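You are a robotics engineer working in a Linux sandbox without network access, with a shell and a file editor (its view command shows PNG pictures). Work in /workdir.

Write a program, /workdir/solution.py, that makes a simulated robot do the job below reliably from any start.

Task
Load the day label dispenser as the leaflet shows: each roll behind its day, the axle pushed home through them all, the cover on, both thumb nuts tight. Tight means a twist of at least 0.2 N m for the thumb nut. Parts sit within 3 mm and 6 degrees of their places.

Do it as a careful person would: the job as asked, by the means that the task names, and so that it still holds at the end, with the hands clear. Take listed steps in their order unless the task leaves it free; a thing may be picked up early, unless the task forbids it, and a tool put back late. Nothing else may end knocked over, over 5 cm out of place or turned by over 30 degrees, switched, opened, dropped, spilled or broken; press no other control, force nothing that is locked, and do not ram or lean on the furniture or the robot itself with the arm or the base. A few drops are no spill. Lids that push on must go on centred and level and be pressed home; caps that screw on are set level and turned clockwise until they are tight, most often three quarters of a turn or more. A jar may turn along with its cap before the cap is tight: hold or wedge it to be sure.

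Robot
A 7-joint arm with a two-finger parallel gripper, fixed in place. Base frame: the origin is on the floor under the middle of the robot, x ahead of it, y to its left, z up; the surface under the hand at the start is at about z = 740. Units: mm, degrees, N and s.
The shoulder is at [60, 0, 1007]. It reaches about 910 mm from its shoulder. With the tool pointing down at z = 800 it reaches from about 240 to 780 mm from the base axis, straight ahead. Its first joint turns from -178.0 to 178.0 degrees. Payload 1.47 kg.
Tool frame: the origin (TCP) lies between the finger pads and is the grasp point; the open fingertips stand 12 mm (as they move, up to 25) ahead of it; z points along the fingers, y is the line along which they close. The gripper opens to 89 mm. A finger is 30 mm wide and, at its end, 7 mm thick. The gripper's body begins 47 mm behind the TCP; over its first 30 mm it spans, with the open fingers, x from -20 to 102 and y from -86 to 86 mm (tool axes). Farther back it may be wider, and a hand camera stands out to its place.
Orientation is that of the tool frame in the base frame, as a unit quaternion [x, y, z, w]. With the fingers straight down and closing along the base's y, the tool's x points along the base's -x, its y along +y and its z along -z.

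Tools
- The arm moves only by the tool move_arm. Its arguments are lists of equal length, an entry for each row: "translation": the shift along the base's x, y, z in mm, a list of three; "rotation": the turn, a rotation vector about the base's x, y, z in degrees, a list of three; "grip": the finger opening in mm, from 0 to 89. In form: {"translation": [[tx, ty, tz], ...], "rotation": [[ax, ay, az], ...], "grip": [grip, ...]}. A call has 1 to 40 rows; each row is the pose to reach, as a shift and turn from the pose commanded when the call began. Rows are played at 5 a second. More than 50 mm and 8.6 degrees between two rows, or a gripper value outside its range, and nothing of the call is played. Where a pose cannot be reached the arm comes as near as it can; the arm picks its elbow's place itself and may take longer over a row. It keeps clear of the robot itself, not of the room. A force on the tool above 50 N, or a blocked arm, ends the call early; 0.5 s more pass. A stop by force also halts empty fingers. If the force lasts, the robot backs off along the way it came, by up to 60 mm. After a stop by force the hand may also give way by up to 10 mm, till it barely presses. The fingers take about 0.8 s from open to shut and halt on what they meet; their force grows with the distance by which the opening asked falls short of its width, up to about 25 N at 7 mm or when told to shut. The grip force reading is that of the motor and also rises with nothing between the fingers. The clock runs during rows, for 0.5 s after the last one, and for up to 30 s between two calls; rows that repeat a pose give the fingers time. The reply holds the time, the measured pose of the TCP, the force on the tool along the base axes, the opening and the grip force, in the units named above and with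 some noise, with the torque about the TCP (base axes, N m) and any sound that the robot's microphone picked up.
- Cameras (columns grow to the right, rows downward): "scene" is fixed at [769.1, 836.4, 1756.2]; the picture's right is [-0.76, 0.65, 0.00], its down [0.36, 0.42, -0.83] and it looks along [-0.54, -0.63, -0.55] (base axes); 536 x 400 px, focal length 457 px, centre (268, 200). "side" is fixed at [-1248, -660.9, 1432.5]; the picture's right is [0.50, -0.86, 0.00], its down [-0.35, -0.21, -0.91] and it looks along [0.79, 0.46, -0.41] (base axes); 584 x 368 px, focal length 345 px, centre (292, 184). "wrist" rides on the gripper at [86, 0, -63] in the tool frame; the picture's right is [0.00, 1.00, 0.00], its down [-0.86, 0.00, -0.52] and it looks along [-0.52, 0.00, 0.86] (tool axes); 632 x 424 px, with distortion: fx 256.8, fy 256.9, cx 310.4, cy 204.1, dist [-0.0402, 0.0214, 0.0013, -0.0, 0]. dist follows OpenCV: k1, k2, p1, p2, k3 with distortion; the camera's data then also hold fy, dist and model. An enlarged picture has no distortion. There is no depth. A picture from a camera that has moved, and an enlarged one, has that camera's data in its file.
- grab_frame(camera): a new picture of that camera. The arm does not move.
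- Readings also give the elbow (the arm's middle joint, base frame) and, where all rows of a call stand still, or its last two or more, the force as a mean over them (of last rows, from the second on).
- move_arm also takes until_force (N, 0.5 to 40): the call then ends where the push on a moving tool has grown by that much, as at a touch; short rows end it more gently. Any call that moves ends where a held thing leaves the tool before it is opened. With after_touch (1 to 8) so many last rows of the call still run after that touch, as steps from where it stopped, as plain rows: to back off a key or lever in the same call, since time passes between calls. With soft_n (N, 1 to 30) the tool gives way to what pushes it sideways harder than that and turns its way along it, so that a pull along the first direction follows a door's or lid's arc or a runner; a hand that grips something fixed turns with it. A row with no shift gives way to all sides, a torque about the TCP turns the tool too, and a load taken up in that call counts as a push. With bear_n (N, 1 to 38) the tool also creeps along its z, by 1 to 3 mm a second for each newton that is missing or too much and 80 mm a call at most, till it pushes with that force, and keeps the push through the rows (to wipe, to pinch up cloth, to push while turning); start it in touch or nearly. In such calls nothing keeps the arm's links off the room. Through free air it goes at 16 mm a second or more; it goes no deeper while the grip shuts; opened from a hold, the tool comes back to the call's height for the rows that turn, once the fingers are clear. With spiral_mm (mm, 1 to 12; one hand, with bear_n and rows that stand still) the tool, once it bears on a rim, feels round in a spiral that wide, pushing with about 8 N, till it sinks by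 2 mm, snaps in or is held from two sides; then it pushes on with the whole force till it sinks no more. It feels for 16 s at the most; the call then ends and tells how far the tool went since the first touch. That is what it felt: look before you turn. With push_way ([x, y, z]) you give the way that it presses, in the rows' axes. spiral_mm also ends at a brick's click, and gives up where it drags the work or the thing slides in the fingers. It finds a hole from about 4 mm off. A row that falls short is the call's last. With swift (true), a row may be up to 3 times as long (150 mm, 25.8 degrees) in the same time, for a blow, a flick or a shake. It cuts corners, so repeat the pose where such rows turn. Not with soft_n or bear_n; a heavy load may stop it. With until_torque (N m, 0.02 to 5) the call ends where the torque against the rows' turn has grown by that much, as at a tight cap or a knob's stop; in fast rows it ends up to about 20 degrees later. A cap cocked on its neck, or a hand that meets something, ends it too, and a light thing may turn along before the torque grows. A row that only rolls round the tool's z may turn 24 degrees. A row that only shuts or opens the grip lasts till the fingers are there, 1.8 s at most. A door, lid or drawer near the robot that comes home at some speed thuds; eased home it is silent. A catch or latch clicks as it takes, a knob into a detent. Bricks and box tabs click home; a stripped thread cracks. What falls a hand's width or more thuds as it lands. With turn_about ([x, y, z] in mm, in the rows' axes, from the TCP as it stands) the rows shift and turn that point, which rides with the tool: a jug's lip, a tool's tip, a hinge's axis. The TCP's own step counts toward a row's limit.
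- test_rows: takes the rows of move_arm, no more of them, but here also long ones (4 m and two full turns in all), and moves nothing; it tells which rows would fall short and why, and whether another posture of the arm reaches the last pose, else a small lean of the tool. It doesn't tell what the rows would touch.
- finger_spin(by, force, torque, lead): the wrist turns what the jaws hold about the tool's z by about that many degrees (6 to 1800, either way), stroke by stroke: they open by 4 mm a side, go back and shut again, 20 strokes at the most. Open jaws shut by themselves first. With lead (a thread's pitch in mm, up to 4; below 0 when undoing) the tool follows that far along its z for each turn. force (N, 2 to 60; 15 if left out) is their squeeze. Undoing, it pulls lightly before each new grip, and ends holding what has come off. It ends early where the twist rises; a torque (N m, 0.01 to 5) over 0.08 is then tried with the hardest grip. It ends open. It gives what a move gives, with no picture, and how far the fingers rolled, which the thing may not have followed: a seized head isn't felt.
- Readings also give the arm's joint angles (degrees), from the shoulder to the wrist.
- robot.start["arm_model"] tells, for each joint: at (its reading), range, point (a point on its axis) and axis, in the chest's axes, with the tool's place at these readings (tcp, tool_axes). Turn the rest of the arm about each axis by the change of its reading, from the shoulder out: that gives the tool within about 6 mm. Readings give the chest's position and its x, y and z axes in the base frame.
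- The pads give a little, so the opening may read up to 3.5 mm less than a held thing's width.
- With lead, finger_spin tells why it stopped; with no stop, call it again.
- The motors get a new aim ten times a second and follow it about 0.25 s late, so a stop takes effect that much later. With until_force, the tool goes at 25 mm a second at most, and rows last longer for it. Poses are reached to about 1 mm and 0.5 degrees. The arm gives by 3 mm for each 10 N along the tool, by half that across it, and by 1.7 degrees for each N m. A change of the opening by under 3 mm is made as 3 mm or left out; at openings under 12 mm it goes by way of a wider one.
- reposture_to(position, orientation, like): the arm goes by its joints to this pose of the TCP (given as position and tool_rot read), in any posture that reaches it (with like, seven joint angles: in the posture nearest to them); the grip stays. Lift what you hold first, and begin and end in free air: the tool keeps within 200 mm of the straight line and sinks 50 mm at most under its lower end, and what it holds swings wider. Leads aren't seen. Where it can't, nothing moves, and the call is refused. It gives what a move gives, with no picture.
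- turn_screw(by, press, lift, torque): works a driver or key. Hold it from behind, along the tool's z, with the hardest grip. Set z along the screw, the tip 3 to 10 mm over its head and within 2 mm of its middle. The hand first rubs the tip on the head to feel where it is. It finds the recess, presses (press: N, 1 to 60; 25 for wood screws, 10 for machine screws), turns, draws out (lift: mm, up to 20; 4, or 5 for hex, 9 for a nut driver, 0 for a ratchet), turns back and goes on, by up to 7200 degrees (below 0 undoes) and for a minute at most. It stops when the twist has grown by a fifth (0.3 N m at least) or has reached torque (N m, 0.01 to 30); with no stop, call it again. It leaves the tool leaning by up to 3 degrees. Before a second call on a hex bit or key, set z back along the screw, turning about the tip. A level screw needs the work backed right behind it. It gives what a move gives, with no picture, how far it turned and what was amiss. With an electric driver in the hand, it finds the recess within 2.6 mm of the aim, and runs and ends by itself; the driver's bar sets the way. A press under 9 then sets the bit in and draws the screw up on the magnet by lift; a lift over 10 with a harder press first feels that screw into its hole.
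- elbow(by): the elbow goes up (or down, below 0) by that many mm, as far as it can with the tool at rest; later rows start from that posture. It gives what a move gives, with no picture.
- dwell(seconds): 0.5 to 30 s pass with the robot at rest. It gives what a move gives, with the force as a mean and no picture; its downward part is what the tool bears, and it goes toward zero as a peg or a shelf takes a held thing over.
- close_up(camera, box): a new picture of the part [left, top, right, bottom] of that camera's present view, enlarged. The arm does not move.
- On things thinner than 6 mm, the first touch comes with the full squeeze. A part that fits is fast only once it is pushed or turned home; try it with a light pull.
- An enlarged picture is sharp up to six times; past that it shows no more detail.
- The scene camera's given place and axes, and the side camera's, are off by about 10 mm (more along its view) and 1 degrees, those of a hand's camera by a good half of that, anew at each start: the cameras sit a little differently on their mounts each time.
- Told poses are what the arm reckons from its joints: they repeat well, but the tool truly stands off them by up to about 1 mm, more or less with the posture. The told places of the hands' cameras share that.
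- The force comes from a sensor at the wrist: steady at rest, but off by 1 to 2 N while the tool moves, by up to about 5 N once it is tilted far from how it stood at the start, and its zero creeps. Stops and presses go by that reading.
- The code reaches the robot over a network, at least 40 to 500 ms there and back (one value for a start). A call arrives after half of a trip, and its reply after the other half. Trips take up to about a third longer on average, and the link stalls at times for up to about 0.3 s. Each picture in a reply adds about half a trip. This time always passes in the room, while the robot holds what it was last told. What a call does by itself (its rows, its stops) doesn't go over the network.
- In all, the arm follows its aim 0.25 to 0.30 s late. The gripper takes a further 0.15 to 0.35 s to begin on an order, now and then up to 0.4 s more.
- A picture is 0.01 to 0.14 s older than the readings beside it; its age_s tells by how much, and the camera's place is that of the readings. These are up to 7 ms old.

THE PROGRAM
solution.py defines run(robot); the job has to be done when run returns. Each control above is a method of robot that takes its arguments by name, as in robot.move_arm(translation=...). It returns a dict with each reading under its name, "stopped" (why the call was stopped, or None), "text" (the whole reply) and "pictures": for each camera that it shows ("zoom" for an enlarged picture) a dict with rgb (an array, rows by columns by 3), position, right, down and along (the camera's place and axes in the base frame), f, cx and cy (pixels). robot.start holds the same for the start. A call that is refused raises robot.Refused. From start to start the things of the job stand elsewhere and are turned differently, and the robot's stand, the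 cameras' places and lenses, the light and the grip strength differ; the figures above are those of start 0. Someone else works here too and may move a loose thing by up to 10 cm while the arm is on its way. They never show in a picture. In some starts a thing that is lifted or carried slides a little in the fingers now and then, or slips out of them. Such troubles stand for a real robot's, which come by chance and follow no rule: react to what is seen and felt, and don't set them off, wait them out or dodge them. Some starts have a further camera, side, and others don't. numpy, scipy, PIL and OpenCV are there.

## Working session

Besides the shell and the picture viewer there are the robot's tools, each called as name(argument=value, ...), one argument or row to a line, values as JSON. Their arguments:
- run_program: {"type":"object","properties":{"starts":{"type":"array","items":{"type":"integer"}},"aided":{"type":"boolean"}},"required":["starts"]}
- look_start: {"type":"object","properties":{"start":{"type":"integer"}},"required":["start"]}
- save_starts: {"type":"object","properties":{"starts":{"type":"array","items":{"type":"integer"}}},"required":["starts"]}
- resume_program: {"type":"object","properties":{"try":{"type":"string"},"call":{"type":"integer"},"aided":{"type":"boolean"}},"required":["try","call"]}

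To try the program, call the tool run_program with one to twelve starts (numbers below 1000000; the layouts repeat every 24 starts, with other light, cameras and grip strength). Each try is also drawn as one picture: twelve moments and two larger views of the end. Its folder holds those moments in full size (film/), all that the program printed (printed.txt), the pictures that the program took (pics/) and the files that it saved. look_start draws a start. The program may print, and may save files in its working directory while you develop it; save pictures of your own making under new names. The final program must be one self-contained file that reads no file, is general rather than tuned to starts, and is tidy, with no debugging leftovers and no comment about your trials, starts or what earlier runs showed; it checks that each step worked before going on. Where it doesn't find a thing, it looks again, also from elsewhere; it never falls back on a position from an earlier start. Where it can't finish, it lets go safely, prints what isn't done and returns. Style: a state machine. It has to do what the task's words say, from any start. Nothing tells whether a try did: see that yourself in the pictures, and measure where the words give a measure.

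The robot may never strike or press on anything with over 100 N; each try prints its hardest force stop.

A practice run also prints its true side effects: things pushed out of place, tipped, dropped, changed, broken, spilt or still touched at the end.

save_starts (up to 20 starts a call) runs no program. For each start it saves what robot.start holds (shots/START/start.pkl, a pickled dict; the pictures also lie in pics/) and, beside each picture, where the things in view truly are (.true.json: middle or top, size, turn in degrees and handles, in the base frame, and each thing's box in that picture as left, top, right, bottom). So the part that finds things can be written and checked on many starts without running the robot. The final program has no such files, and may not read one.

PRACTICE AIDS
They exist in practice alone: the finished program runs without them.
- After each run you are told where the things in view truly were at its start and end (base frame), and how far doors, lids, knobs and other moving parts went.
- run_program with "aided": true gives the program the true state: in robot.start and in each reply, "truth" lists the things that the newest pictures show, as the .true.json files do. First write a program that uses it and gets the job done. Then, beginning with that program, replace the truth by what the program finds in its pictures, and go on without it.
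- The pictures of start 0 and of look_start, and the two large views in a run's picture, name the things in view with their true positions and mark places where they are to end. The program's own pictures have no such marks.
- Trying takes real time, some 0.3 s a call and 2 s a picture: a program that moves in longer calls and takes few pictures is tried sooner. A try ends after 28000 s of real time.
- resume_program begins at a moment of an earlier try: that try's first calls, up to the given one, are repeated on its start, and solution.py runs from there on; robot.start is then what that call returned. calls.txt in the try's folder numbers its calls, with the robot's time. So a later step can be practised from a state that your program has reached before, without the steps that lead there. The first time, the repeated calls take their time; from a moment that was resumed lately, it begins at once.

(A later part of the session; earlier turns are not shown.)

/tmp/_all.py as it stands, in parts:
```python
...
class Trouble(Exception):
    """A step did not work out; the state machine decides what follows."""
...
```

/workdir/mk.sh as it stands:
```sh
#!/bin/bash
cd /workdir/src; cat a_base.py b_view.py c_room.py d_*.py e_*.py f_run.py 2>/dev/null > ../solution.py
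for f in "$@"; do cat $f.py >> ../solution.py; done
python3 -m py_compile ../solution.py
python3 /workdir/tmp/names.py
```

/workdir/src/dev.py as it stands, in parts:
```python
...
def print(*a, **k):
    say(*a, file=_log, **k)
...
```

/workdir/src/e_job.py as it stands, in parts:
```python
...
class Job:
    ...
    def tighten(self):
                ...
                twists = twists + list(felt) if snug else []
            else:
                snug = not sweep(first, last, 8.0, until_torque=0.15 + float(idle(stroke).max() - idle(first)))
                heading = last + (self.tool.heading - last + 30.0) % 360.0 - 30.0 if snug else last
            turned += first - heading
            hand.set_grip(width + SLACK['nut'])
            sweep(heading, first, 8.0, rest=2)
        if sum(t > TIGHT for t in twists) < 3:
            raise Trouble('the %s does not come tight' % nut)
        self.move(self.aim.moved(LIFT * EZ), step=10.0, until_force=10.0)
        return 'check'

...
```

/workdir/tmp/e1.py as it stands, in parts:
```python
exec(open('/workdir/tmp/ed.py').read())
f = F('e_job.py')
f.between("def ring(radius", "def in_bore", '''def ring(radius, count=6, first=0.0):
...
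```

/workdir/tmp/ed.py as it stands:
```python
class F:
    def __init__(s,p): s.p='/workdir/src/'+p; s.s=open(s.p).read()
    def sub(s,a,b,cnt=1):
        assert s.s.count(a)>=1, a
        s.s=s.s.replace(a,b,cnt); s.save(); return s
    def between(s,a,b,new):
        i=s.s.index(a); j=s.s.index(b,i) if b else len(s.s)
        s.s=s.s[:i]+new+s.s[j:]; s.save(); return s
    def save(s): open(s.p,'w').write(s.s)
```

```bash
cd /workdir; for r in 059_start110 060_start20; do grep -E "IDLE|STATE|MEASURE.*nut" runs/$r/log.txt | cut -c1-170; done; sed -n '/STATE tighten MON/,/STATE check MON/p' runs/059_start110/log.txt | grep -v SWIVEL | tail -62 | sed 's/j=\[[^]]*\]//' | cut -c1-150; grep "fit_nut" -A3 runs/055_start20/log.txt | grep MEASURE | cut -c1-170;  sed -n '/STATE fit_nut MON/,/STATE tighten MON/p' runs/055_start20/log.txt | grep MEASURE | tail -1 | cut -c1-170
```

```text
STATE tighten MON nut t=858
  IDLE [ 0.13  0.11  0.13  0.07  0.04  0.01  0.04 -0.06 -0.05 -0.06 -0.08 -0.07 -0.1 ] res 0.04 range 70
STATE check MON nut t=1206
  MEASURE w0605 MON nut q 1.00 [116.9  -0.2  91.7] moved [-0.1 -0.2 -0.3] [ 0. -0.  0.] h -104.5 z 90.0 err [-0.9  0.4 -0. ] true yaw 112.0 tilt 0
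STATE choose MON nut t=1209
STATE take SUN nut t=1210
  MEASURE w0608 SUN nut q 0.94 [-230.8  110.6    8.8] moved [0.2 0.5 0.7] [-0.  0.  0.] h 75.9 z 90.0 err [-0.7  1.   1.1] true yaw -178.0 tilt 0
  MEASURE w0608 SUN nut q 0.95 [-231.2  110.4    8. ] moved [-0. -0.  0.] [-0.  0. -0.] h 74.5 z 90.0 err [-1.   0.8  0.4] true yaw -178.0 tilt 0
STATE fit_nut SUN nut t=1225
  MEASURE w0614 SUN nut q 0.88 [-117.2    0.6  116.4] moved [-0.6  0.4 -0. ] [ 0. -0.  0.] h 34.9 z 89.8 err [0.  0.1 0.7] true yaw 166.0 tilt 0
  MEASURE w0614 SUN nut q 0.86 [-117.6    0.5  116. ] moved [-1.   0.4  8.6] [-0.  0. -0.] h 31.3 z 89.7 err [-0.3 -0.   0.3] true yaw 166.0 tilt 0
STATE tighten SUN nut t=1234
  IDLE [0.03 0.02 0.02 0.02 0.02 0.01 0.03 0.03 0.02 0.02 0.03 0.03 0.03] res 0.009 range 240
STATE check SUN nut t=1457
  MEASURE w0694 SUN nut q 1.00 [-117.2   -0.1   91.5] moved [-0.2 -0.1 -0.5] [ 0. -0.  0.] h -159.5 z 90.0 err [-0.9  0.3 -0.2] true yaw 134.0 tilt 0
STATE choose SUN nut t=1460
STATE inspect None t=1460
  MEASURE w0698 MON nut q 1.00 [116.8  -0.2  91.4] moved [-0.2 -0.2 -0.6] [ 0. -0.  0.] h -109.1 z 90.0 err [-1.   0.4 -0.3] true yaw 112.0 tilt 0
  MEASURE w0700 SUN nut q 1.00 [-117.1   -0.2   91.8] moved [-0.1 -0.2 -0.2] [ 0. -0.  0.] h -133.9 z 90.0 err [-0.9  0.2  0.1] true yaw 134.0 tilt 0
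STATE choose SUN nut t=1473
STATE finish None t=1473
STATE tighten MON nut t=605
  IDLE [-0.16 -0.17 -0.18 -0.13 -0.12 -0.08 -0.12 -0.06 -0.07 -0.06 -0.04 -0.02  0.  ] res 0.031 range 70
STATE check MON nut t=1035
  MEASURE w0426 MON nut q 1.00 [116.9  -0.2  92.3] moved [-0.1 -0.2  0.3] [ 0. -0.  0.] h -104.4 z 90.0 err [-0.3  1.5  0.2] true yaw 130.0 tilt 0
STATE choose MON nut t=1040
STATE take SUN nut t=1042
  MEASURE w0429 SUN nut q 0.99 [-233.6  151.5    8.9] moved [0.5 1.  0.9] [ 0.  0. -0.] h 28.1 z 90.0 err [0.1 2.  0.8] true yaw -178.0 tilt 0
  MEASURE w0429 SUN nut q 0.99 [-234.1  151.4    8. ] moved [-0. -0.  0.] [ 0.  0. -0.] h 12.4 z 90.0 err [-0.4  1.9 -0.1] true yaw -178.0 tilt 0
STATE fit_nut SUN nut t=1059
  MEASURE w0436 SUN nut q 0.97 [-117.3    0.8  116.6] moved [-0.5  0.4  0.3] [ 0. -0.  0.] h 91.7 z 89.9 err [ 0.6  1.4 -0.5] true yaw 167.0 tilt 1
STATE tighten SUN nut t=1072
  IDLE [ 0.01 -0.    0.01  0.01  0.   -0.    0.   -0.   -0.   -0.   -0.   -0.   -0.  ] res 0.007 range 240
STATE check SUN nut t=1319
  MEASURE w0516 SUN nut q 1.00 [-117.1   -0.1   92. ] moved [-0.1 -0.1  0. ] [ 0. -0.  0.] h -161.4 z 90.0 err [-0.3  1.4 -0.1] true yaw 132.0 tilt 0
STATE choose SUN nut t=1322
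STATE inspect None t=1322
  MEASURE w0520 MON nut q 1.00 [116.9  -0.3  92.5] moved [-0.1 -0.3  0.5] [ 0.  0. -0.] h -89.1 z 90.0 err [-0.2  1.5  0.4] true yaw 130.0 tilt 0
  MEASURE w0522 SUN nut q 1.00 [-117.1   -0.3   92.2] moved [-0.1 -0.3  0.2] [ 0. -0.  0.] h -129.1 z 90.0 err [-0.3  1.3  0.1] true yaw 132.0 tilt 0
STATE choose SUN nut t=1336
STATE finish None t=1336
   [543 t=1077.4] 4  p=[111.2  -7.4 117.7] F=[ 1.2 -0.1 -1.5] M=[-0.05 -0.2  -0.1 ] w=26.7 gf=26.0    
   [544 t=1080.0] 9 {'until_torque': 0.3700531771713367} p=[109.4   2.9 117.2] F=[ 4.9 -1.  -1.4] M=[-0.12 -0.4   0.11] w=26.7 gf=26.1    
   [545 t=1082.3] 4  p=[109.4   2.8 117.2] F=[-1.1 -0.4 -1.4] M=[-0.09 -0.28  0.12] w=38.8 gf=0.0    
   [546 t=1085.2] 11  p=[110.4  -5.6 117.5] F=[-0.7  1.2 -1.5] M=[-0.03 -0.16 -0.07] w=38.8 gf=0.0    
   [547 t=1087.3] 4  p=[111.1  -7.3 117.3] F=[ 1.6  0.1 -1.7] M=[-0.   -0.21 -0.1 ] w=26.0 gf=26.0    
   [548 t=1089.8] 9 {'until_torque': 0.3700531771713367} p=[109.3   2.6 117.1] F=[ 5.3 -1.1 -1.6] M=[-0.09 -0.26  0.12] w=26.0 gf=26.2    
   [549 t=1092.0] 4  p=[109.3   2.5 117.1] F=[-1.2 -0.3 -1.5] M=[-0.1  -0.27  0.11] w=39.2 gf=0.1    
   [550 t=1094.9] 11  p=[110.   -5.2 116.8] F=[-0.8  1.2 -1.7] M=[-0.03 -0.19 -0.1 ] w=39.2 gf=0.1    
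   [551 t=1097.0] 4  p=[111.   -7.1 117. ] F=[ 1.8 -0.1 -1.7] M=[-0.06 -0.22 -0.12] w=26.7 gf=25.8    
   [552 t=1099.5] 9 {'until_torque': 0.3700531771713367} p=[109.4   2.8 117. ] F=[ 1.8 -1.4 -1.4] M=[-0.13 -0.23  0.1 ] w=26.7 gf=25.9    
   [553 t=1101.4] 4  p=[108.5   4.5 117.2] F=[-0.6 -0.5 -1.7] M=[-0.1  -0.28  0.12] w=38.8 gf=0.1    
   [554 t=1104.3] 11  p=[110.2  -6.1 117. ] F=[-0.6  1.3 -1.7] M=[-0.04 -0.17 -0.08] w=38.8 gf=0.1    
   [555 t=1106.4] 4  p=[110.9  -7.8 116.5] F=[ 1.1 -0.1 -1.7] M=[-0.05 -0.2  -0.09] w=26.7 gf=25.7    
   [556 t=1108.9] 9 {'until_torque': 0.3700531771713367} p=[109.1   3.3 116.3] F=[ 2.3 -1.4 -0.9] M=[-0.1  -0.31  0.09] w=26.5 gf=25.6    
   [557 t=1110.8] 4  p=[108.1   4.3 116.5] F=[-0.6 -0.5 -1.4] M=[-0.11 -0.25  0.09] w=38.8 gf=0.1    
   [558 t=1113.7] 11  p=[110.2  -5.8 116.8] F=[-0.6  1.2 -1.6] M=[-0.03 -0.17 -0.09] w=38.8 gf=0.1    
   [559 t=1115.5] 4  p=[111.1  -7.  117. ] F=[ 1.5 -0.  -1.6] M=[-0.12 -0.25 -0.14] w=26.5 gf=26.7    
   [560 t=1118.0] 9 {'until_torque': 0.3700531771713367} p=[109.5   2.7 116.9] F=[ 1.2 -1.9 -1.2] M=[ 0.15 -0.35  0.11] w=26.5 gf=26.0    
   [561 t=1119.9] 4  p=[108.6   4.5 115.9] F=[ 0.1 -0.7 -1.5] M=[-0.08 -0.26  0.11] w=39.2 gf=0.0    
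   [562 t=1123.1] 11  p=[110.8  -6.3 116.6] F=[-0.6  1.1 -1.7] M=[-0.01 -0.18 -0.07] w=39.2 gf=0.1    
   [563 t=1125.1] 4  p=[111.2  -7.4 116.6] F=[ 0.6 -0.3 -1.2] M=[-0.05 -0.2  -0.11] w=26.7 gf=26.1    
   [564 t=1127.6] 9 {'until_torque': 0.3700531771713367} p=[109.2   2.9 116.5] F=[ 2.2 -1.4 -1. ] M=[-0.12 -0.28  0.13] w=26.7 gf=26.1    
   [565 t=1129.5] 4  p=[108.3   4.5 116.2] F=[-0.4 -0.5 -1.6] M=[-0.1  -0.27  0.11] w=38.8 gf=0.0    
   [566 t=1132.4] 11  p=[110.   -5.9 116.5] F=[-0.6  1.2 -1.6] M=[-0.01 -0.17 -0.07] w=38.8 gf=0.2    
   [567 t=1134.5] 4  p=[111.1  -7.5 116.1] F=[ 1.3 -0.1 -1.6] M=[-0.02 -0.17 -0.09] w=26.5 gf=25.8    
   [568 t=1137.0] 9 {'until_torque': 0.3700531771713367} p=[109.2   3.  115.7] F=[ 1.8 -1.4 -1.2] M=[-0.1  -0.29  0.1 ] w=26.5 gf=25.9    
   [569 t=1139.1] 4  p=[108.4   4.3 115.8] F=[-0.3 -0.6 -1.3] M=[-0.07 -0.23  0.1 ] w=38.8 gf=0.0    
   [570 t=1142.0] 11  p=[110.5  -5.8 116.4] F=[-0.6  1.2 -1.4] M=[-0.05 -0.16 -0.08] w=38.8 gf=0.1    
   [571 t=1143.8] 4  p=[111.1  -7.2 116.3] F=[ 1.7  0.1 -1.7] M=[-0.05 -0.18 -0.11] w=26.5 gf=25.7    
   [572 t=1146.3] 9 {'until_torque': 0.3700531771713367} p=[109.4   2.9 116.2] F=[ 1.2 -1.7 -1.4] M=[ 0.03 -0.29  0.13] w=26.5 gf=26.1    
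   [573 t=1148.2] 4  p=[108.5   4.5 116.3] F=[-0.1 -0.6 -1.5] M=[-0.09 -0.25  0.1 ] w=39.2 gf=0.0    
   [574 t=1151.1] 11  p=[110.   -5.8 115.8] F=[-0.8  1.1 -1.5] M=[-0.03 -0.17 -0.09] w=39.2 gf=0.1    
   [575 t=1153.2] 4  p=[111.2  -7.3 115.5] F=[ 1.2  0.2 -1.5] M=[-0.06 -0.18 -0.09] w=26.7 gf=26.4    
   [576 t=1155.7] 9 {'until_torque': 0.3700531771713367} p=[109.3   2.9 115.7] F=[ 2.  -1.3 -1.2] M=[-0.1  -0.28  0.08] w=26.7 gf=25.9    
   [577 t=1157.6] 4  p=[108.6   4.5 115.4] F=[-0.5 -0.5 -1.5] M=[-0.1  -0.24  0.09] w=38.8 gf=0.1    
   [578 t=1160.4] 11  p=[110.4  -5.9 115.3] F=[-0.8  1.4 -1.4] M=[-0.04 -0.17 -0.1 ] w=38.8 gf=0.1    
   [579 t=1162.3] 4  p=[111.2  -7.3 115.7] F=[ 1.1 -0.2 -1.4] M=[-0.07 -0.2  -0.1 ] w=26.5 gf=25.6    
   [580 t=1165.2] 9 {'until_torque': 0.3700531771713367} p=[109.2   3.  115.5] F=[-0.6 -1.3 -0.8] M=[-0.18 -0.18  0.16] w=26.7 gf=26.2  stopped in row
   [581 t=1167.0] 4  p=[109.2   2.9 115.5] F=[-1.1 -0.5 -1.5] M=[-0.08 -0.26  0.12] w=38.8 gf=0.1    
   [582 t=1169.9] 11  p=[110.4  -7.  115.6] F=[-0.7  1.3 -1.5] M=[-0.05 -0.18 -0.1 ] w=38.8 gf=0.1    
   [583 t=1172.0] 4  p=[111.5  -7.4 115. ] F=[ 1.3  0.  -1.6] M=[-0.11 -0.35 -0.3 ] w=26.0 gf=26.1    
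   [584 t=1173.5] 3  p=[111.4  -5.1 114.9] F=[ 8.   0.9 -1.8] M=[-0.12 -0.43  0.21] w=26.5 gf=25.9    
   [585 t=1174.8] 3  p=[109.3  -4.6 115. ] F=[ 2.4 -0.7 -1.7] M=[-0.04 -0.38  0.07] w=26.7 gf=25.9    
   [586 t=1176.0] 3  p=[108.6  -3.2 114.9] F=[ 1.  -1.9 -1.3] M=[ 0.07 -0.24  0.02] w=26.5 gf=26.4    
   [587 t=1177.3] 3  p=[108.3  -1.5 114.9] F=[-0.4 -1.8 -1.8] M=[-0.22 -0.36  0.39] w=26.5 gf=25.9    
   [588 t=1178.8] 3  p=[108.4  -0.1 114.8] F=[ 1.4 -2.5 -1.5] M=[-0.04 -0.3   0.2 ] w=26.7 gf=25.7    
   [589 t=1180.1] 3  p=[108.7   1.4 114.7] F=[ 1.2 -2.9 -1.6] M=[ 0.02 -0.31  0.11] w=26.5 gf=25.4    
   [590 t=1181.4] 3  p=[109.4   3.1 114.9] F=[-1.8 -3.1 -1.5] M=[-0.2  -0.27  0.4 ] w=26.5 gf=25.4    
   [591 t=1183.5] 4  p=[108.4   4.1 115.3] F=[-0.8 -0.9 -1.8] M=[-0.09 -0.26  0.09] w=38.4 gf=0.1    
   [592 t=1186.4] 11  p=[110.5  -6.4 115.4] F=[-0.7  1.2 -1.5] M=[-0.01 -0.18 -0.08] w=38.4 gf=0.1    
   [593 t=1188.5] 4  p=[111.1  -7.4 114.9] F=[ 1.  -0.1 -1.6] M=[-0.13 -0.34 -0.26] w=26.5 gf=25.2    
   [594 t=1189.8] 3  p=[110.8  -5.8 115.4] F=[ 3.5 -1.  -1.6] M=[-0.08 -0.32  0.27] w=26.5 gf=25.8    
   [595 t=1191.0] 3  p=[109.8  -4.4 115.4] F=[ 2.5 -0.7 -1.7] M=[-0.15 -0.38  0.11] w=26.7 gf=26.0    
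   [596 t=1192.3] 3  p=[108.5  -3.4 115.1] F=[ 1.8 -1.1 -1.4] M=[-0.05 -0.34 -0.01] w=26.7 gf=25.5    
   [597 t=1193.7] 3  p=[108.1  -1.4 115.1] F=[-0.  -1.7 -1. ] M=[-0.2  -0.31  0.31] w=26.5 gf=25.8    
   [598 t=1195.0] 3  p=[108.3   0.  115.2] F=[ 0.9 -2.8 -1.3] M=[-0.08 -0.39  0.22] w=26.7 gf=26.0    
   [599 t=1196.3] 3  p=[108.5   1.7 114.9] F=[ 0.5 -2.4 -0.9] M=[-0.18 -0.3   0.19] w=26.7 gf=25.8    
   [600 t=1197.5] 3  p=[109.2   3.2 115. ] F=[-4.2 -3.   0.4] M=[-0.34 -0.06  0.23] w=26.5 gf=26.6    
   [601 t=1200.5] 4  p=[109.2   3.2 115. ] F=[-1.  -0.6 -1.4] M=[-0.1  -0.26  0.1 ] w=39.2 gf=0.0    
   [602 t=1203.4] 11  p=[110.2  -6.2 115. ] F=[-0.7  1.1 -1.6] M=[-0.   -0.18 -0.08] w=39.2 gf=0.0    
   [603 t=1206.4] 6 {'until_force': 10.0} p=[110.4  -6.1 175.8] F=[-0.7  0.7 -1.5] M=[-0.01 -0.18 -0.08] w=39.2 gf=0.0    
STATE check MON nut t=1206
  MEASURE w0220 MON nut q 0.82 [117.4   0.8 116. ] moved [ 0.3  0.5 -0.2] [ 0. -0.  0.] h 169.3 z 89.8 err [ 0.3  1.5 -0.1] true yaw 165.0 tilt 0
  MEASURE w0431 SUN nut q 0.97 [-117.4    0.3  116.5] moved [-0.2  0.3  0.2] [ 0.  0. -0.] h -56.3 z 89.6 err [ 0.4  1.9 -0.6] true yaw 167.0 tilt 1
  MEASURE w0246 MON nut q 0.71 [114.6   0.8 114. ] moved [-0.8  0.6  6.3] [ 0.  0. -0.] h 49.3 z 89.8 err [-0.6  1.5 -3.2] true yaw 165.0 tilt 1
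```

```bash
cd /workdir && python3 - <<'E'
exec(open('/workdir/tmp/ed.py').read())
F('e_job.py').sub("""            raise Trouble('the %s does not come tight' % nut)
""","""            raise Trouble('the %s does not come tight' % nut)
        print('The %s holds a twist of %.2f N m.' % (nut, sorted(twists)[-3]))
""")
E
ls runs/057_start111/pics/*zoom.png | tail -32 | xargs -n1 basename | tr '\n' ' '
cat > tmp/sheet.py <<'E'
import sys,glob,cv2,numpy as np,os
d,a,b=sys.argv[1],int(sys.argv[2]),int(sys.argv[3])
fs=[f for f in sorted(glob.glob('/workdir/runs/%s/pics/*_zoom.png'%d)) if a<=int(os.path.basename(f)[:-9])<=b][:16]
ims=[]
for f in fs:
    im=cv2.resize(cv2.imread(f),(316,212),interpolation=cv2.INTER_AREA); cv2.putText(im,os.path.basename(f)[:-9],(4,18),0,0.6,(0,0,255),2); ims.append(im)
while len(ims)%4: ims.append(0*ims[0])
cv2.imwrite('/workdir/tmp/a.png',np.vstack([np.hstack(ims[i:i+4]) for i in range(0,len(ims),4)]))
E
```

```text
169_zoom.png 176_zoom.png 184_zoom.png 186_zoom.png 188_zoom.png 191_zoom.png 193_zoom.png 195_zoom.png 197_zoom.png 199_zoom.png 201_zoom.png 217_zoom.png 241_zoom.png 243_zoom.png 249_zoom.png 257_zoom.png 259_zoom.png 268_zoom.png 269_zoom.png 270_zoom.png 272_zoom.png 275_zoom.png 278_zoom.png 281_zoom.png 287_zoom.png 456_zoom.png 459_zoom.png 465_zoom.png 537_zoom.png 539_zoom.png 541_zoom.png 543_zoom.png 
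```

```bash
cd /workdir && python3 tmp/sheet.py 057_start111 243 287
```

```text
(no output)
```

View /workdir/tmp/a.png

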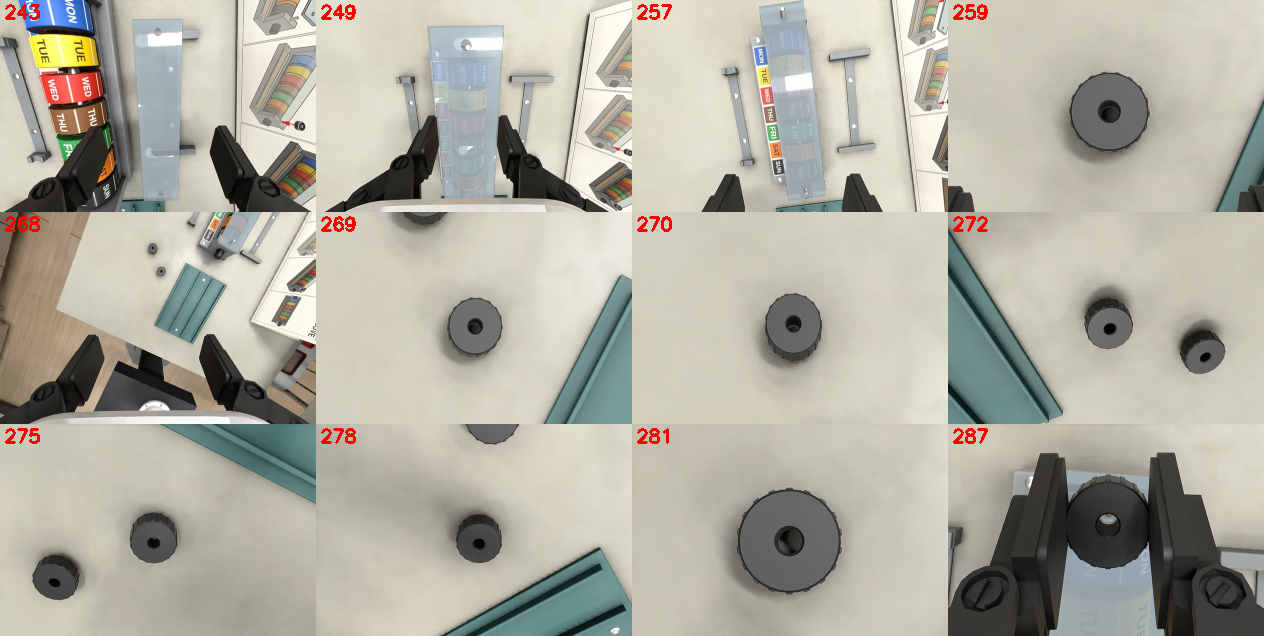

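```bash
cd /workdir && ./mk.sh && grep -c "development only" solution.py; md5sum solution.py; cp -r src src_bak9; awk 'length>125' solution.py
```

```text
0
69bdd236311dcf1754512f6c0d324a01  solution.py
```

run_program(
  starts=[112,113,114,115,116,117,118,119,120,121,122,123],
)

```text
start 112: the program ran to its end; ended at 1007 s after 383 calls; force stops 0; side effects: none; picture: runs/061_start112/film.png
truly, at the start (base frame, mm): blue label roll middle [161.0, -646.0, 770.0], turned -45.0 degrees; yellow label roll middle [281.0, -647.0, 770.0], turned -45.0 degrees; red label roll middle [121.0, -685.0, 770.0], turned -45.0 degrees; brown label roll middle [240.0, -567.0, 770.0], turned -45.0 degrees; green label roll middle [202.0, -726.0, 770.0], turned -45.0 degrees; orange label roll middle [200.0, -606.0, 770.0], turned -45.0 degrees; black label roll middle [242.0, -687.0, 770.0], turned -45.0 degrees; axle rod middle [260.0, -389.0, 748.0], turned 83.0 degrees; clear cover middle [510.0, -486.0, 755.0], turned -134.0 degrees; thumb nut middle [185.0, -529.0, 748.0], turned -169.0 degrees; thumb nut middle [117.0, -573.0, 748.0], turned -102.0 degrees
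truly, at the end (base frame, mm): blue label roll middle [475.0, -379.0, 786.0], turned -45.0 degrees; yellow label roll middle [453.0, -401.0, 786.0], turned -45.0 degrees; red label roll middle [431.0, -423.0, 786.0], turned -45.0 degrees; brown label roll middle [409.0, -444.0, 786.0], turned -45.0 degrees; green label roll middle [389.0, -469.0, 786.0], turned 135.0 degrees; orange label roll middle [365.0, -489.0, 786.0], turned -45.0 degrees; black label roll middle [343.0, -511.0, 786.0], turned -45.0 degrees; axle rod middle [401.0, -455.0, 785.0], turned -134.0 degrees; clear cover middle [410.0, -446.0, 821.0], turned -135.0 degrees; thumb nut middle [327.0, -528.0, 832.0], turned 166.0 degrees; thumb nut middle [493.0, -363.0, 832.0], turned -90.0 degrees; day label leaflet middle [599.0, -653.0, 873.0], turned -142.0 degrees
The MON nut holds a twist of 0.37 N m.
The SUN nut holds a twist of 0.32 N m.
The dispenser is loaded.

start 113: the program ran to its end; ended at 1119 s after 475 calls; force stops 0; side effects: none; picture: runs/061_start113/film.png
truly, at the start (base frame, mm): blue label roll middle [161.0, -646.0, 770.0], turned -45.0 degrees; yellow label roll middle [281.0, -647.0, 770.0], turned -45.0 degrees; red label roll middle [121.0, -685.0, 770.0], turned -45.0 degrees; brown label roll middle [240.0, -567.0, 770.0], turned -45.0 degrees; green label roll middle [202.0, -726.0, 770.0], turned -45.0 degrees; orange label roll middle [200.0, -606.0, 770.0], turned -45.0 degrees; black label roll middle [242.0, -687.0, 770.0], turned -45.0 degrees; axle rod middle [246.0, -310.0, 748.0], turned -107.0 degrees; clear cover middle [477.0, -514.0, 755.0], turned -134.0 degrees; thumb nut middle [131.0, -509.0, 748.0], turned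 -137.0 degrees; thumb nut middle [23.0, -499.0, 748.0], turned 73.0 degrees
truly, at the end (base frame, mm): blue label roll middle [475.0, -378.0, 786.0], turned -45.0 degrees; yellow label roll middle [453.0, -400.0, 786.0], turned -45.0 degrees; red label roll middle [432.0, -424.0, 785.0], turned 135.0 degrees; brown label roll middle [410.0, -444.0, 786.0], turned -45.0 degrees; green label roll middle [389.0, -467.0, 786.0], turned 135.0 degrees; orange label roll middle [365.0, -488.0, 786.0], turned -45.0 degrees; black label roll middle [344.0, -510.0, 786.0], turned -45.0 degrees; axle rod middle [400.0, -454.0, 785.0], turned -135.0 degrees; clear cover middle [409.0, -445.0, 821.0], turned -135.0 degrees; thumb nut middle [327.0, -528.0, 832.0], turned -151.0 degrees; thumb nut middle [493.0, -363.0, 832.0], turned 99.0 degrees; day label leaflet middle [585.0, -698.0, 873.0], turned -137.0 degrees
Setback: the arm was stopped on its way: stopped in row 12: the held thing left the tool; the commanded pose is now the measured one.
Setback: the red roll needs a better grip.
The MON nut holds a twist of 0.35 N m.
The SUN nut holds a twist of 0.33 N m.
The dispenser is loaded.

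start 114: the program ran to its end; ended at 968 s after 399 calls; force stops 0; side effects: none; picture: runs/061_start114/film.png
truly, at the start (base frame, mm): blue label roll middle [570.0, -343.0, 770.0], turned 0.0 degrees; yellow label roll middle [656.0, -259.0, 770.0], turned 0.0 degrees; red label roll middle [570.0, -399.0, 770.0], turned 0.0 degrees; brown label roll middle [570.0, -231.0, 770.0], turned 0.0 degrees; green label roll middle [656.0, -371.0, 770.0], turned 0.0 degrees; orange label roll middle [570.0, -287.0, 770.0], turned 0.0 degrees; black label roll middle [656.0, -315.0, 770.0], turned 0.0 degrees; axle rod middle [430.0, 75.0, 748.0], turned 81.0 degrees; clear cover middle [707.0, -25.0, 755.0], turned -90.0 degrees; thumb nut middle [445.0, -255.0, 748.0], turned -79.0 degrees; thumb nut middle [490.0, -316.0, 748.0], turned -80.0 degrees
truly, at the end (base frame, mm): blue label roll middle [605.0, 68.0, 786.0], turned 0.0 degrees; yellow label roll middle [603.0, 36.0, 786.0], turned 0.0 degrees; red label roll middle [603.0, 5.0, 786.0], turned 0.0 degrees; brown label roll middle [603.0, -25.0, 786.0], turned 0.0 degrees; green label roll middle [603.0, -57.0, 786.0], turned 0.0 degrees; orange label roll middle [603.0, -88.0, 786.0], turned 0.0 degrees; black label roll middle [603.0, -118.0, 786.0], turned 0.0 degrees; axle rod middle [605.0, -38.0, 785.0], turned -90.0 degrees; clear cover middle [605.0, -25.0, 821.0], turned -90.0 degrees; thumb nut middle [605.0, -142.0, 832.0], turned -90.0 degrees; thumb nut middle [605.0, 92.0, 832.0], turned -68.0 degrees; day label leaflet middle [882.0, -170.0, 873.0], turned -90.0 degrees
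The MON nut holds a twist of 0.30 N m.
The SUN nut holds a twist of 0.27 N m.
The dispenser is loaded.

start 115: the program ran to its end; ended at 1098 s after 488 calls; force stops 0; side effects: none; picture: runs/061_start115/film.png
truly, at the start (base frame, mm): blue label roll middle [457.0, 79.0, 770.0], turned -90.0 degrees; yellow label roll middle [541.0, -7.0, 770.0], turned -90.0 degrees; red label roll middle [401.0, 79.0, 770.0], turned -90.0 degrees; brown label roll middle [569.0, 79.0, 770.0], turned -90.0 degrees; green label roll middle [429.0, -7.0, 770.0], turned -90.0 degrees; orange label roll middle [513.0, 79.0, 770.0], turned -90.0 degrees; black label roll middle [485.0, -7.0, 770.0], turned -90.0 degrees; axle rod middle [710.0, 225.0, 748.0], turned -159.0 degrees; clear cover middle [775.0, -41.0, 755.0], turned -178.0 degrees; thumb nut middle [545.0, 208.0, 748.0], turned -157.0 degrees; thumb nut middle [456.0, 210.0, 748.0], turned -76.0 degrees
truly, at the end (base frame, mm): blue label roll middle [869.0, 46.0, 786.0], turned -90.0 degrees; yellow label roll middle [837.0, 46.0, 786.0], turned -90.0 degrees; red label roll middle [807.0, 46.0, 786.0], turned -90.0 degrees; brown label roll middle [776.0, 45.0, 786.0], turned -90.0 degrees; green label roll middle [744.0, 46.0, 786.0], turned -90.0 degrees; orange label roll middle [713.0, 46.0, 786.0], turned -90.0 degrees; black label roll middle [683.0, 46.0, 786.0], turned -90.0 degrees; axle rod middle [762.0, 45.0, 785.0], turned 180.0 degrees; clear cover middle [775.0, 45.0, 821.0], turned 180.0 degrees; thumb nut middle [658.0, 45.0, 832.0], turned 149.0 degrees; thumb nut middle [892.0, 45.0, 832.0], turned 175.0 degrees; day label leaflet middle [663.0, -234.0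, 873.0], turned -177.0 degrees
The MON nut holds a twist of 0.39 N m.
The SUN nut holds a twist of 0.32 N m.
The dispenser is loaded.

start 116: the program ran to its end; ended at 1106 s after 514 calls; force stops 0; side effects: none; picture: runs/061_start116/film.png
truly, at the start (base frame, mm): blue label roll middle [457.0, 29.0, 770.0], turned -90.0 degrees; yellow label roll middle [541.0, -57.0, 770.0], turned -90.0 degrees; red label roll middle [401.0, 29.0, 770.0], turned -90.0 degrees; brown label roll middle [569.0, 29.0, 770.0], turned -90.0 degrees; green label roll middle [429.0, -57.0, 770.0], turned -90.0 degrees; orange label roll middle [513.0, 29.0, 770.0], turned -90.0 degrees; black label roll middle [485.0, -57.0, 770.0], turned -90.0 degrees; axle rod middle [805.0, 207.0, 750.0], turned -117.0 degrees; clear cover middle [741.0, -99.0, 755.0], turned 174.0 degrees; thumb nut middle [541.0, 146.0, 748.0], turned -178.0 degrees; thumb nut middle [540.0, 94.0, 748.0], turned 175.0 degrees; day label leaflet middle [671.0, -265.0, 873.0], turned 178.0 degrees
truly, at the end (base frame, mm): blue label roll middle [869.0, -4.0, 786.0], turned -90.0 degrees; yellow label roll middle [837.0, -4.0, 786.0], turned -90.0 degrees; red label roll middle [806.0, -4.0, 786.0], turned -90.0 degrees; brown label roll middle [776.0, -4.0, 786.0], turned -90.0 degrees; green label roll middle [744.0, -4.0, 786.0], turned -90.0 degrees; orange label roll middle [713.0, -4.0, 786.0], turned -90.0 degrees; black label roll middle [682.0, -4.0, 786.0], turned -90.0 degrees; axle rod middle [762.0, -5.0, 785.0], turned 180.0 degrees; clear cover middle [776.0, -5.0, 821.0], turned 180.0 degrees; thumb nut middle [892.0, -5.0, 832.0], turned 137.0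 degrees; thumb nut middle [658.0, -5.0, 832.0], turned 135.0 degrees; day label leaflet middle [671.0, -265.0, 873.0], turned 178.0 degrees
The MON nut holds a twist of 0.33 N m.
The SUN nut holds a twist of 0.30 N m.
The dispenser is loaded.

start 117: the program ran to its end; ended at 953 s after 390 calls; force stops 0; side effects: none; picture: runs/061_start117/film.png
truly, at the start (base frame, mm): blue label roll middle [161.0, -646.0, 770.0], turned -45.0 degrees; yellow label roll middle [281.0, -647.0, 770.0], turned -45.0 degrees; red label roll middle [121.0, -685.0, 770.0], turned -45.0 degrees; brown label roll middle [240.0, -567.0, 770.0], turned -45.0 degrees; green label roll middle [202.0, -726.0, 770.0], turned -45.0 degrees; orange label roll middle [200.0, -606.0, 770.0], turned -45.0 degrees; black label roll middle [242.0, -687.0, 770.0], turned -45.0 degrees; axle rod middle [358.0, -354.0, 748.0], turned -157.0 degrees; clear cover middle [471.0, -507.0, 755.0], turned -137.0 degrees; thumb nut middle [136.0, -407.0, 748.0], turned -131.0 degrees; thumb nut middle [143.0, -481.0, 748.0], turned -128.0 degrees
truly, at the end (base frame, mm): blue label roll middle [475.0, -379.0, 786.0], turned -45.0 degrees; yellow label roll middle [452.0, -401.0, 786.0], turned -45.0 degrees; red label roll middle [430.0, -423.0, 786.0], turned -45.0 degrees; brown label roll middle [409.0, -444.0, 786.0], turned -45.0 degrees; green label roll middle [389.0, -468.0, 786.0], turned 135.0 degrees; orange label roll middle [365.0, -489.0, 786.0], turned -45.0 degrees; black label roll middle [346.0, -512.0, 786.0], turned 135.0 degrees; axle rod middle [401.0, -454.0, 785.0], turned -135.0 degrees; clear cover middle [411.0, -445.0, 821.0],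 turned -135.0 degrees; thumb nut middle [493.0, -363.0, 832.0], turned -122.0 degrees; thumb nut middle [327.0, -528.0, 832.0], turned -145.0 degrees; day label leaflet middle [579.0, -652.0, 873.0], turned -129.0 degrees
The MON nut holds a twist of 0.29 N m.
The SUN nut holds a twist of 0.39 N m.
The dispenser is loaded.

start 118: the program ran to its end; ended at 1043 s after 384 calls; force stops 0; side effects: none; picture: runs/061_start118/film.png
truly, at the start (base frame, mm): blue label roll middle [161.0, -646.0, 770.0], turned -45.0 degrees; yellow label roll middle [281.0, -647.0, 770.0], turned -45.0 degrees; red label roll middle [121.0, -685.0, 770.0], turned -45.0 degrees; brown label roll middle [240.0, -567.0, 770.0], turned -45.0 degrees; green label roll middle [202.0, -726.0, 770.0], turned -45.0 degrees; orange label roll middle [200.0, -606.0, 770.0], turned -45.0 degrees; black label roll middle [241.0, -687.0, 770.0], turned -45.0 degrees; axle rod middle [216.0, -342.0, 748.0], turned -88.0 degrees; clear cover middle [482.0, -518.0, 755.0], turned -135.0 degrees; thumb nut middle [156.0, -512.0, 748.0], turned -137.0 degrees; thumb nut middle [115.0, -562.0, 748.0], turned -162.0 degrees
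truly, at the end (base frame, mm): blue label roll middle [475.0, -379.0, 786.0], turned -45.0 degrees; yellow label roll middle [452.0, -401.0, 786.0], turned -45.0 degrees; red label roll middle [431.0, -423.0, 786.0], turned -45.0 degrees; brown label roll middle [409.0, -444.0, 786.0], turned -45.0 degrees; green label roll middle [387.0, -466.0, 786.0], turned -45.0 degrees; orange label roll middle [364.0, -489.0, 786.0], turned -45.0 degrees; black label roll middle [343.0, -510.0, 786.0], turned -45.0 degrees; axle rod middle [400.0, -454.0, 785.0], turned -135.0 degrees; clear cover middle [410.0, -445.0, 821.0], turned -135.0 degrees; thumb nut middle [493.0, -363.0, 832.0], turned -130.0 degrees; thumb nut middle [327.0, -528.0, 832.0], turned -176.0 degrees; day label leaflet middle [538.0, -695.0, 873.0], turned -128.0 degrees
The MON nut holds a twist of 0.34 N m.
The SUN nut holds a twist of 0.34 N m.
The dispenser is loaded.

start 119: the program ran to its end; ended at 1058 s after 436 calls; force stops 0; side effects: none; picture: runs/061_start119/film.png
truly, at the start (base frame, mm): blue label roll middle [570.0, -343.0, 770.0], turned 0.0 degrees; yellow label roll middle [656.0, -259.0, 770.0], turned 0.0 degrees; red label roll middle [570.0, -399.0, 770.0], turned 0.0 degrees; brown label roll middle [570.0, -231.0, 770.0], turned 0.0 degrees; green label roll middle [656.0, -371.0, 770.0], turned 0.0 degrees; orange label roll middle [570.0, -287.0, 770.0], turned 0.0 degrees; black label roll middle [656.0, -315.0, 770.0], turned 0.0 degrees; axle rod middle [354.0, -36.0, 748.0], turned 82.0 degrees; clear cover middle [710.0, -30.0, 755.0], turned -92.0 degrees; thumb nut middle [404.0, -223.0, 748.0], turned -99.0 degrees; thumb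 nut middle [469.0, -306.0, 748.0], turned -64.0 degrees
truly, at the end (base frame, mm): blue label roll middle [603.0, 68.0, 786.0], turned 0.0 degrees; yellow label roll middle [603.0, 37.0, 786.0], turned 0.0 degrees; red label roll middle [603.0, 6.0, 786.0], turned 0.0 degrees; brown label roll middle [603.0, -25.0, 786.0], turned 0.0 degrees; green label roll middle [604.0, -56.0, 785.0], turned -180.0 degrees; orange label roll middle [603.0, -88.0, 786.0], turned 0.0 degrees; black label roll middle [603.0, -119.0, 786.0], turned 0.0 degrees; axle rod middle [605.0, -38.0, 785.0], turned -90.0 degrees; clear cover middle [604.0, -25.0, 821.0], turned -90.0 degrees; thumb nut middle [605.0, 92.0, 832.0], turned -89.0 degrees; thumb nut middle [605.0, -142.0, 832.0], turned -80.0 degrees; day label leaflet middle [859.0, -99.0, 873.0], turned -89.0 degrees
Setback: the hand was stopped: stopped in row 6: the held thing left the tool; the commanded pose is now the measured one.
Setback: the hand was stopped: stopped in row 6: the held thing left the tool; the commanded pose is now the measured one.
The MON nut holds a twist of 0.33 N m.
The SUN nut holds a twist of 0.34 N m.
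The dispenser is loaded.

start 120: the program ran to its end; ended at 1039 s after 385 calls; force stops 0; side effects: none; picture: runs/061_start120/film.png
truly, at the start (base frame, mm): blue label roll middle [161.0, -646.0, 770.0], turned -45.0 degrees; yellow label roll middle [281.0, -647.0, 770.0], turned -45.0 degrees; red label roll middle [121.0, -685.0, 770.0], turned -45.0 degrees; brown label roll middle [240.0, -567.0, 770.0], turned -45.0 degrees; green label roll middle [202.0, -726.0, 770.0], turned -45.0 degrees; orange label roll middle [200.0, -606.0, 770.0], turned -45.0 degrees; black label roll middle [242.0, -687.0, 770.0], turned -45.0 degrees; axle rod middle [249.0, -314.0, 748.0], turned -136.0 degrees; clear cover middle [482.0, -518.0, 755.0], turned -135.0 degrees; thumb nut middle [139.0, -453.0, 748.0], turned -171.0 degrees; thumb nut middle [109.0, -600.0, 748.0], turned 40.0 degrees
truly, at the end (base frame, mm): blue label roll middle [475.0, -378.0, 786.0], turned -45.0 degrees; yellow label roll middle [453.0, -400.0, 786.0], turned -45.0 degrees; red label roll middle [431.0, -423.0, 786.0], turned -45.0 degrees; brown label roll middle [409.0, -444.0, 786.0], turned -45.0 degrees; green label roll middle [387.0, -466.0, 786.0], turned -45.0 degrees; orange label roll middle [365.0, -489.0, 786.0], turned -45.0 degrees; black label roll middle [343.0, -510.0, 786.0], turned -45.0 degrees; axle rod middle [401.0, -454.0, 785.0], turned -135.0 degrees; clear cover middle [410.0, -446.0, 821.0], turned -135.0 degrees; thumb nut middle [327.0, -528.0, 832.0], turned 170.0 degrees; thumb nut middle [493.0, -363.0, 832.0], turned 52.0 degrees; day label leaflet middle [443.0, -782.0, 873.0], turned -134.0 degrees
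The MON nut holds a twist of 0.29 N m.
The SUN nut holds a twist of 0.32 N m.
The dispenser is loaded.

start 121: the program ran to its end; ended at 1123 s after 416 calls; force stops 0; side effects: none; picture: runs/061_start121/film.png
truly, at the start (base frame, mm): blue label roll middle [570.0, -343.0, 770.0], turned 0.0 degrees; yellow label roll middle [656.0, -259.0, 770.0], turned 0.0 degrees; red label roll middle [570.0, -399.0, 770.0], turned 0.0 degrees; brown label roll middle [570.0, -231.0, 770.0], turned 0.0 degrees; green label roll middle [656.0, -371.0, 770.0], turned 0.0 degrees; orange label roll middle [570.0, -287.0, 770.0], turned 0.0 degrees; black label roll middle [656.0, -315.0, 770.0], turned 0.0 degrees; axle rod middle [421.0, -93.0, 748.0], turned 22.0 degrees; clear cover middle [691.0, 57.0, 755.0], turned -79.0 degrees; thumb nut middle [473.0, -265.0, 748.0], turned -72.0 degrees; thumb nut middle [380.0, -232.0, 748.0], turned -95.0 degrees
truly, at the end (base frame, mm): blue label roll middle [604.0, 69.0, 786.0], turned 0.0 degrees; yellow label roll middle [604.0, 38.0, 786.0], turned 0.0 degrees; red label roll middle [603.0, 5.0, 786.0], turned 0.0 degrees; brown label roll middle [603.0, -25.0, 786.0], turned 0.0 degrees; green label roll middle [603.0, -56.0, 786.0], turned 0.0 degrees; orange label roll middle [603.0, -88.0, 786.0], turned 0.0 degrees; black label roll middle [604.0, -118.0, 786.0], turned 0.0 degrees; axle rod middle [606.0, -38.0, 785.0], turned -90.0 degrees; clear cover middle [606.0, -24.0, 821.0], turned -90.0 degrees; thumb nut middle [605.0, -142.0, 832.0], turned -86.0 degrees; thumb nut middle [605.0, 92.0, 832.0], turned -80.0 degrees; day label leaflet middle [895.0, -69.0, 873.0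], turned -94.0 degrees
The MON nut holds a twist of 0.29 N m.
The SUN nut holds a twist of 0.35 N m.
The dispenser is loaded.

start 122: the program ran to its end; ended at 1009 s after 422 calls; force stops 0; side effects: none; picture: runs/061_start122/film.png
truly, at the start (base frame, mm): blue label roll middle [161.0, -646.0, 770.0], turned -45.0 degrees; yellow label roll middle [281.0, -647.0, 770.0], turned -45.0 degrees; red label roll middle [121.0, -685.0, 770.0], turned -45.0 degrees; brown label roll middle [240.0, -567.0, 770.0], turned -45.0 degrees; green label roll middle [202.0, -726.0, 770.0], turned -45.0 degrees; orange label roll middle [200.0, -606.0, 770.0], turned -45.0 degrees; black label roll middle [242.0, -687.0, 770.0], turned -45.0 degrees; axle rod middle [284.0, -297.0, 748.0], turned -42.0 degrees; clear cover middle [505.0, -515.0, 755.0], turned -137.0 degrees; thumb nut middle [174.0, -458.0, 748.0], turned -103.0 degrees; thumb nut middle [77.0, -444.0, 748.0], turned -147.0 degrees
truly, at the end (base frame, mm): blue label roll middle [475.0, -379.0, 786.0], turned -45.0 degrees; yellow label roll middle [453.0, -400.0, 786.0], turned -45.0 degrees; red label roll middle [431.0, -422.0, 786.0], turned -45.0 degrees; brown label roll middle [409.0, -444.0, 786.0], turned -45.0 degrees; green label roll middle [387.0, -466.0, 786.0], turned -45.0 degrees; orange label roll middle [365.0, -488.0, 786.0], turned -45.0 degrees; black label roll middle [343.0, -510.0, 786.0], turned -45.0 degrees; axle rod middle [402.0, -455.0, 785.0], turned -135.0 degrees; clear cover middle [410.0, -446.0, 821.0], turned -135.0 degrees; thumb nut middle [327.0, -528.0, 832.0], turned -142.0 degrees; thumb nut middle [493.0, -363.0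, 832.0], turned -133.0 degrees; day label leaflet middle [484.0, -761.0, 873.0], turned -137.0 degrees
The MON nut holds a twist of 0.33 N m.
Setback: the fingers did not close on the SUN nut.
The SUN nut holds a twist of 0.29 N m.
The dispenser is loaded.

start 123: the program ran to its end; ended at 928 s after 382 calls; force stops 0; side effects: none; picture: runs/061_start123/film.png
truly, at the start (base frame, mm): blue label roll middle [161.0, -646.0, 770.0], turned -45.0 degrees; yellow label roll middle [281.0, -647.0, 770.0], turned -45.0 degrees; red label roll middle [121.0, -685.0, 770.0], turned -45.0 degrees; brown label roll middle [240.0, -567.0, 770.0], turned -45.0 degrees; green label roll middle [202.0, -726.0, 770.0], turned -45.0 degrees; orange label roll middle [200.0, -606.0, 770.0], turned -45.0 degrees; black label roll middle [242.0, -687.0, 770.0], turned -45.0 degrees; axle rod middle [226.0, -376.0, 748.0], turned -135.0 degrees; clear cover middle [523.0, -451.0, 755.0], turned -136.0 degrees; thumb nut middle [225.0, -493.0, 748.0], turned -160.0 degrees; thumb nut middle [152.0, -535.0, 748.0], turned -132.0 degrees
truly, at the end (base frame, mm): blue label roll middle [475.0, -379.0, 786.0], turned -45.0 degrees; yellow label roll middle [453.0, -400.0, 786.0], turned -45.0 degrees; red label roll middle [431.0, -422.0, 786.0], turned -45.0 degrees; brown label roll middle [409.0, -444.0, 786.0], turned -45.0 degrees; green label roll middle [389.0, -468.0, 786.0], turned 135.0 degrees; orange label roll middle [365.0, -488.0, 786.0], turned -45.0 degrees; black label roll middle [344.0, -509.0, 786.0], turned -45.0 degrees; axle rod middle [401.0, -454.0, 785.0], turned -135.0 degrees; clear cover middle [410.0, -445.0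, 821.0], turned -135.0 degrees; thumb nut middle [327.0, -528.0, 832.0], turned 168.0 degrees; thumb nut middle [493.0, -363.0, 832.0], turned -120.0 degrees; day label leaflet middle [560.0, -675.0, 873.0], turned -135.0 degrees
The MON nut holds a twist of 0.41 N m.
The SUN nut holds a twist of 0.36 N m.
The dispenser is loaded.
```

```bash
cd /workdir && md5sum solution.py && wc solution.py && ls runs | tail -30 && grep -n -i -E "debug|truth|CHECKPOINT|open\(|pickle" solution.py | head
```

```text
69bdd236311dcf1754512f6c0d324a01  solution.py
  2118  12917 105407 solution.py
055_start5
055_start6
056_start19
057_start100
057_start101
057_start102
057_start103
057_start104
057_start105
057_start106
057_start107
057_start108
057_start109
057_start110
057_start111
058_start110
059_start110
060_start20
061_start112
061_start113
061_start114
061_start115
061_start116
061_start117
061_start118
061_start119
061_start120
061_start121
061_start122
061_start123
```

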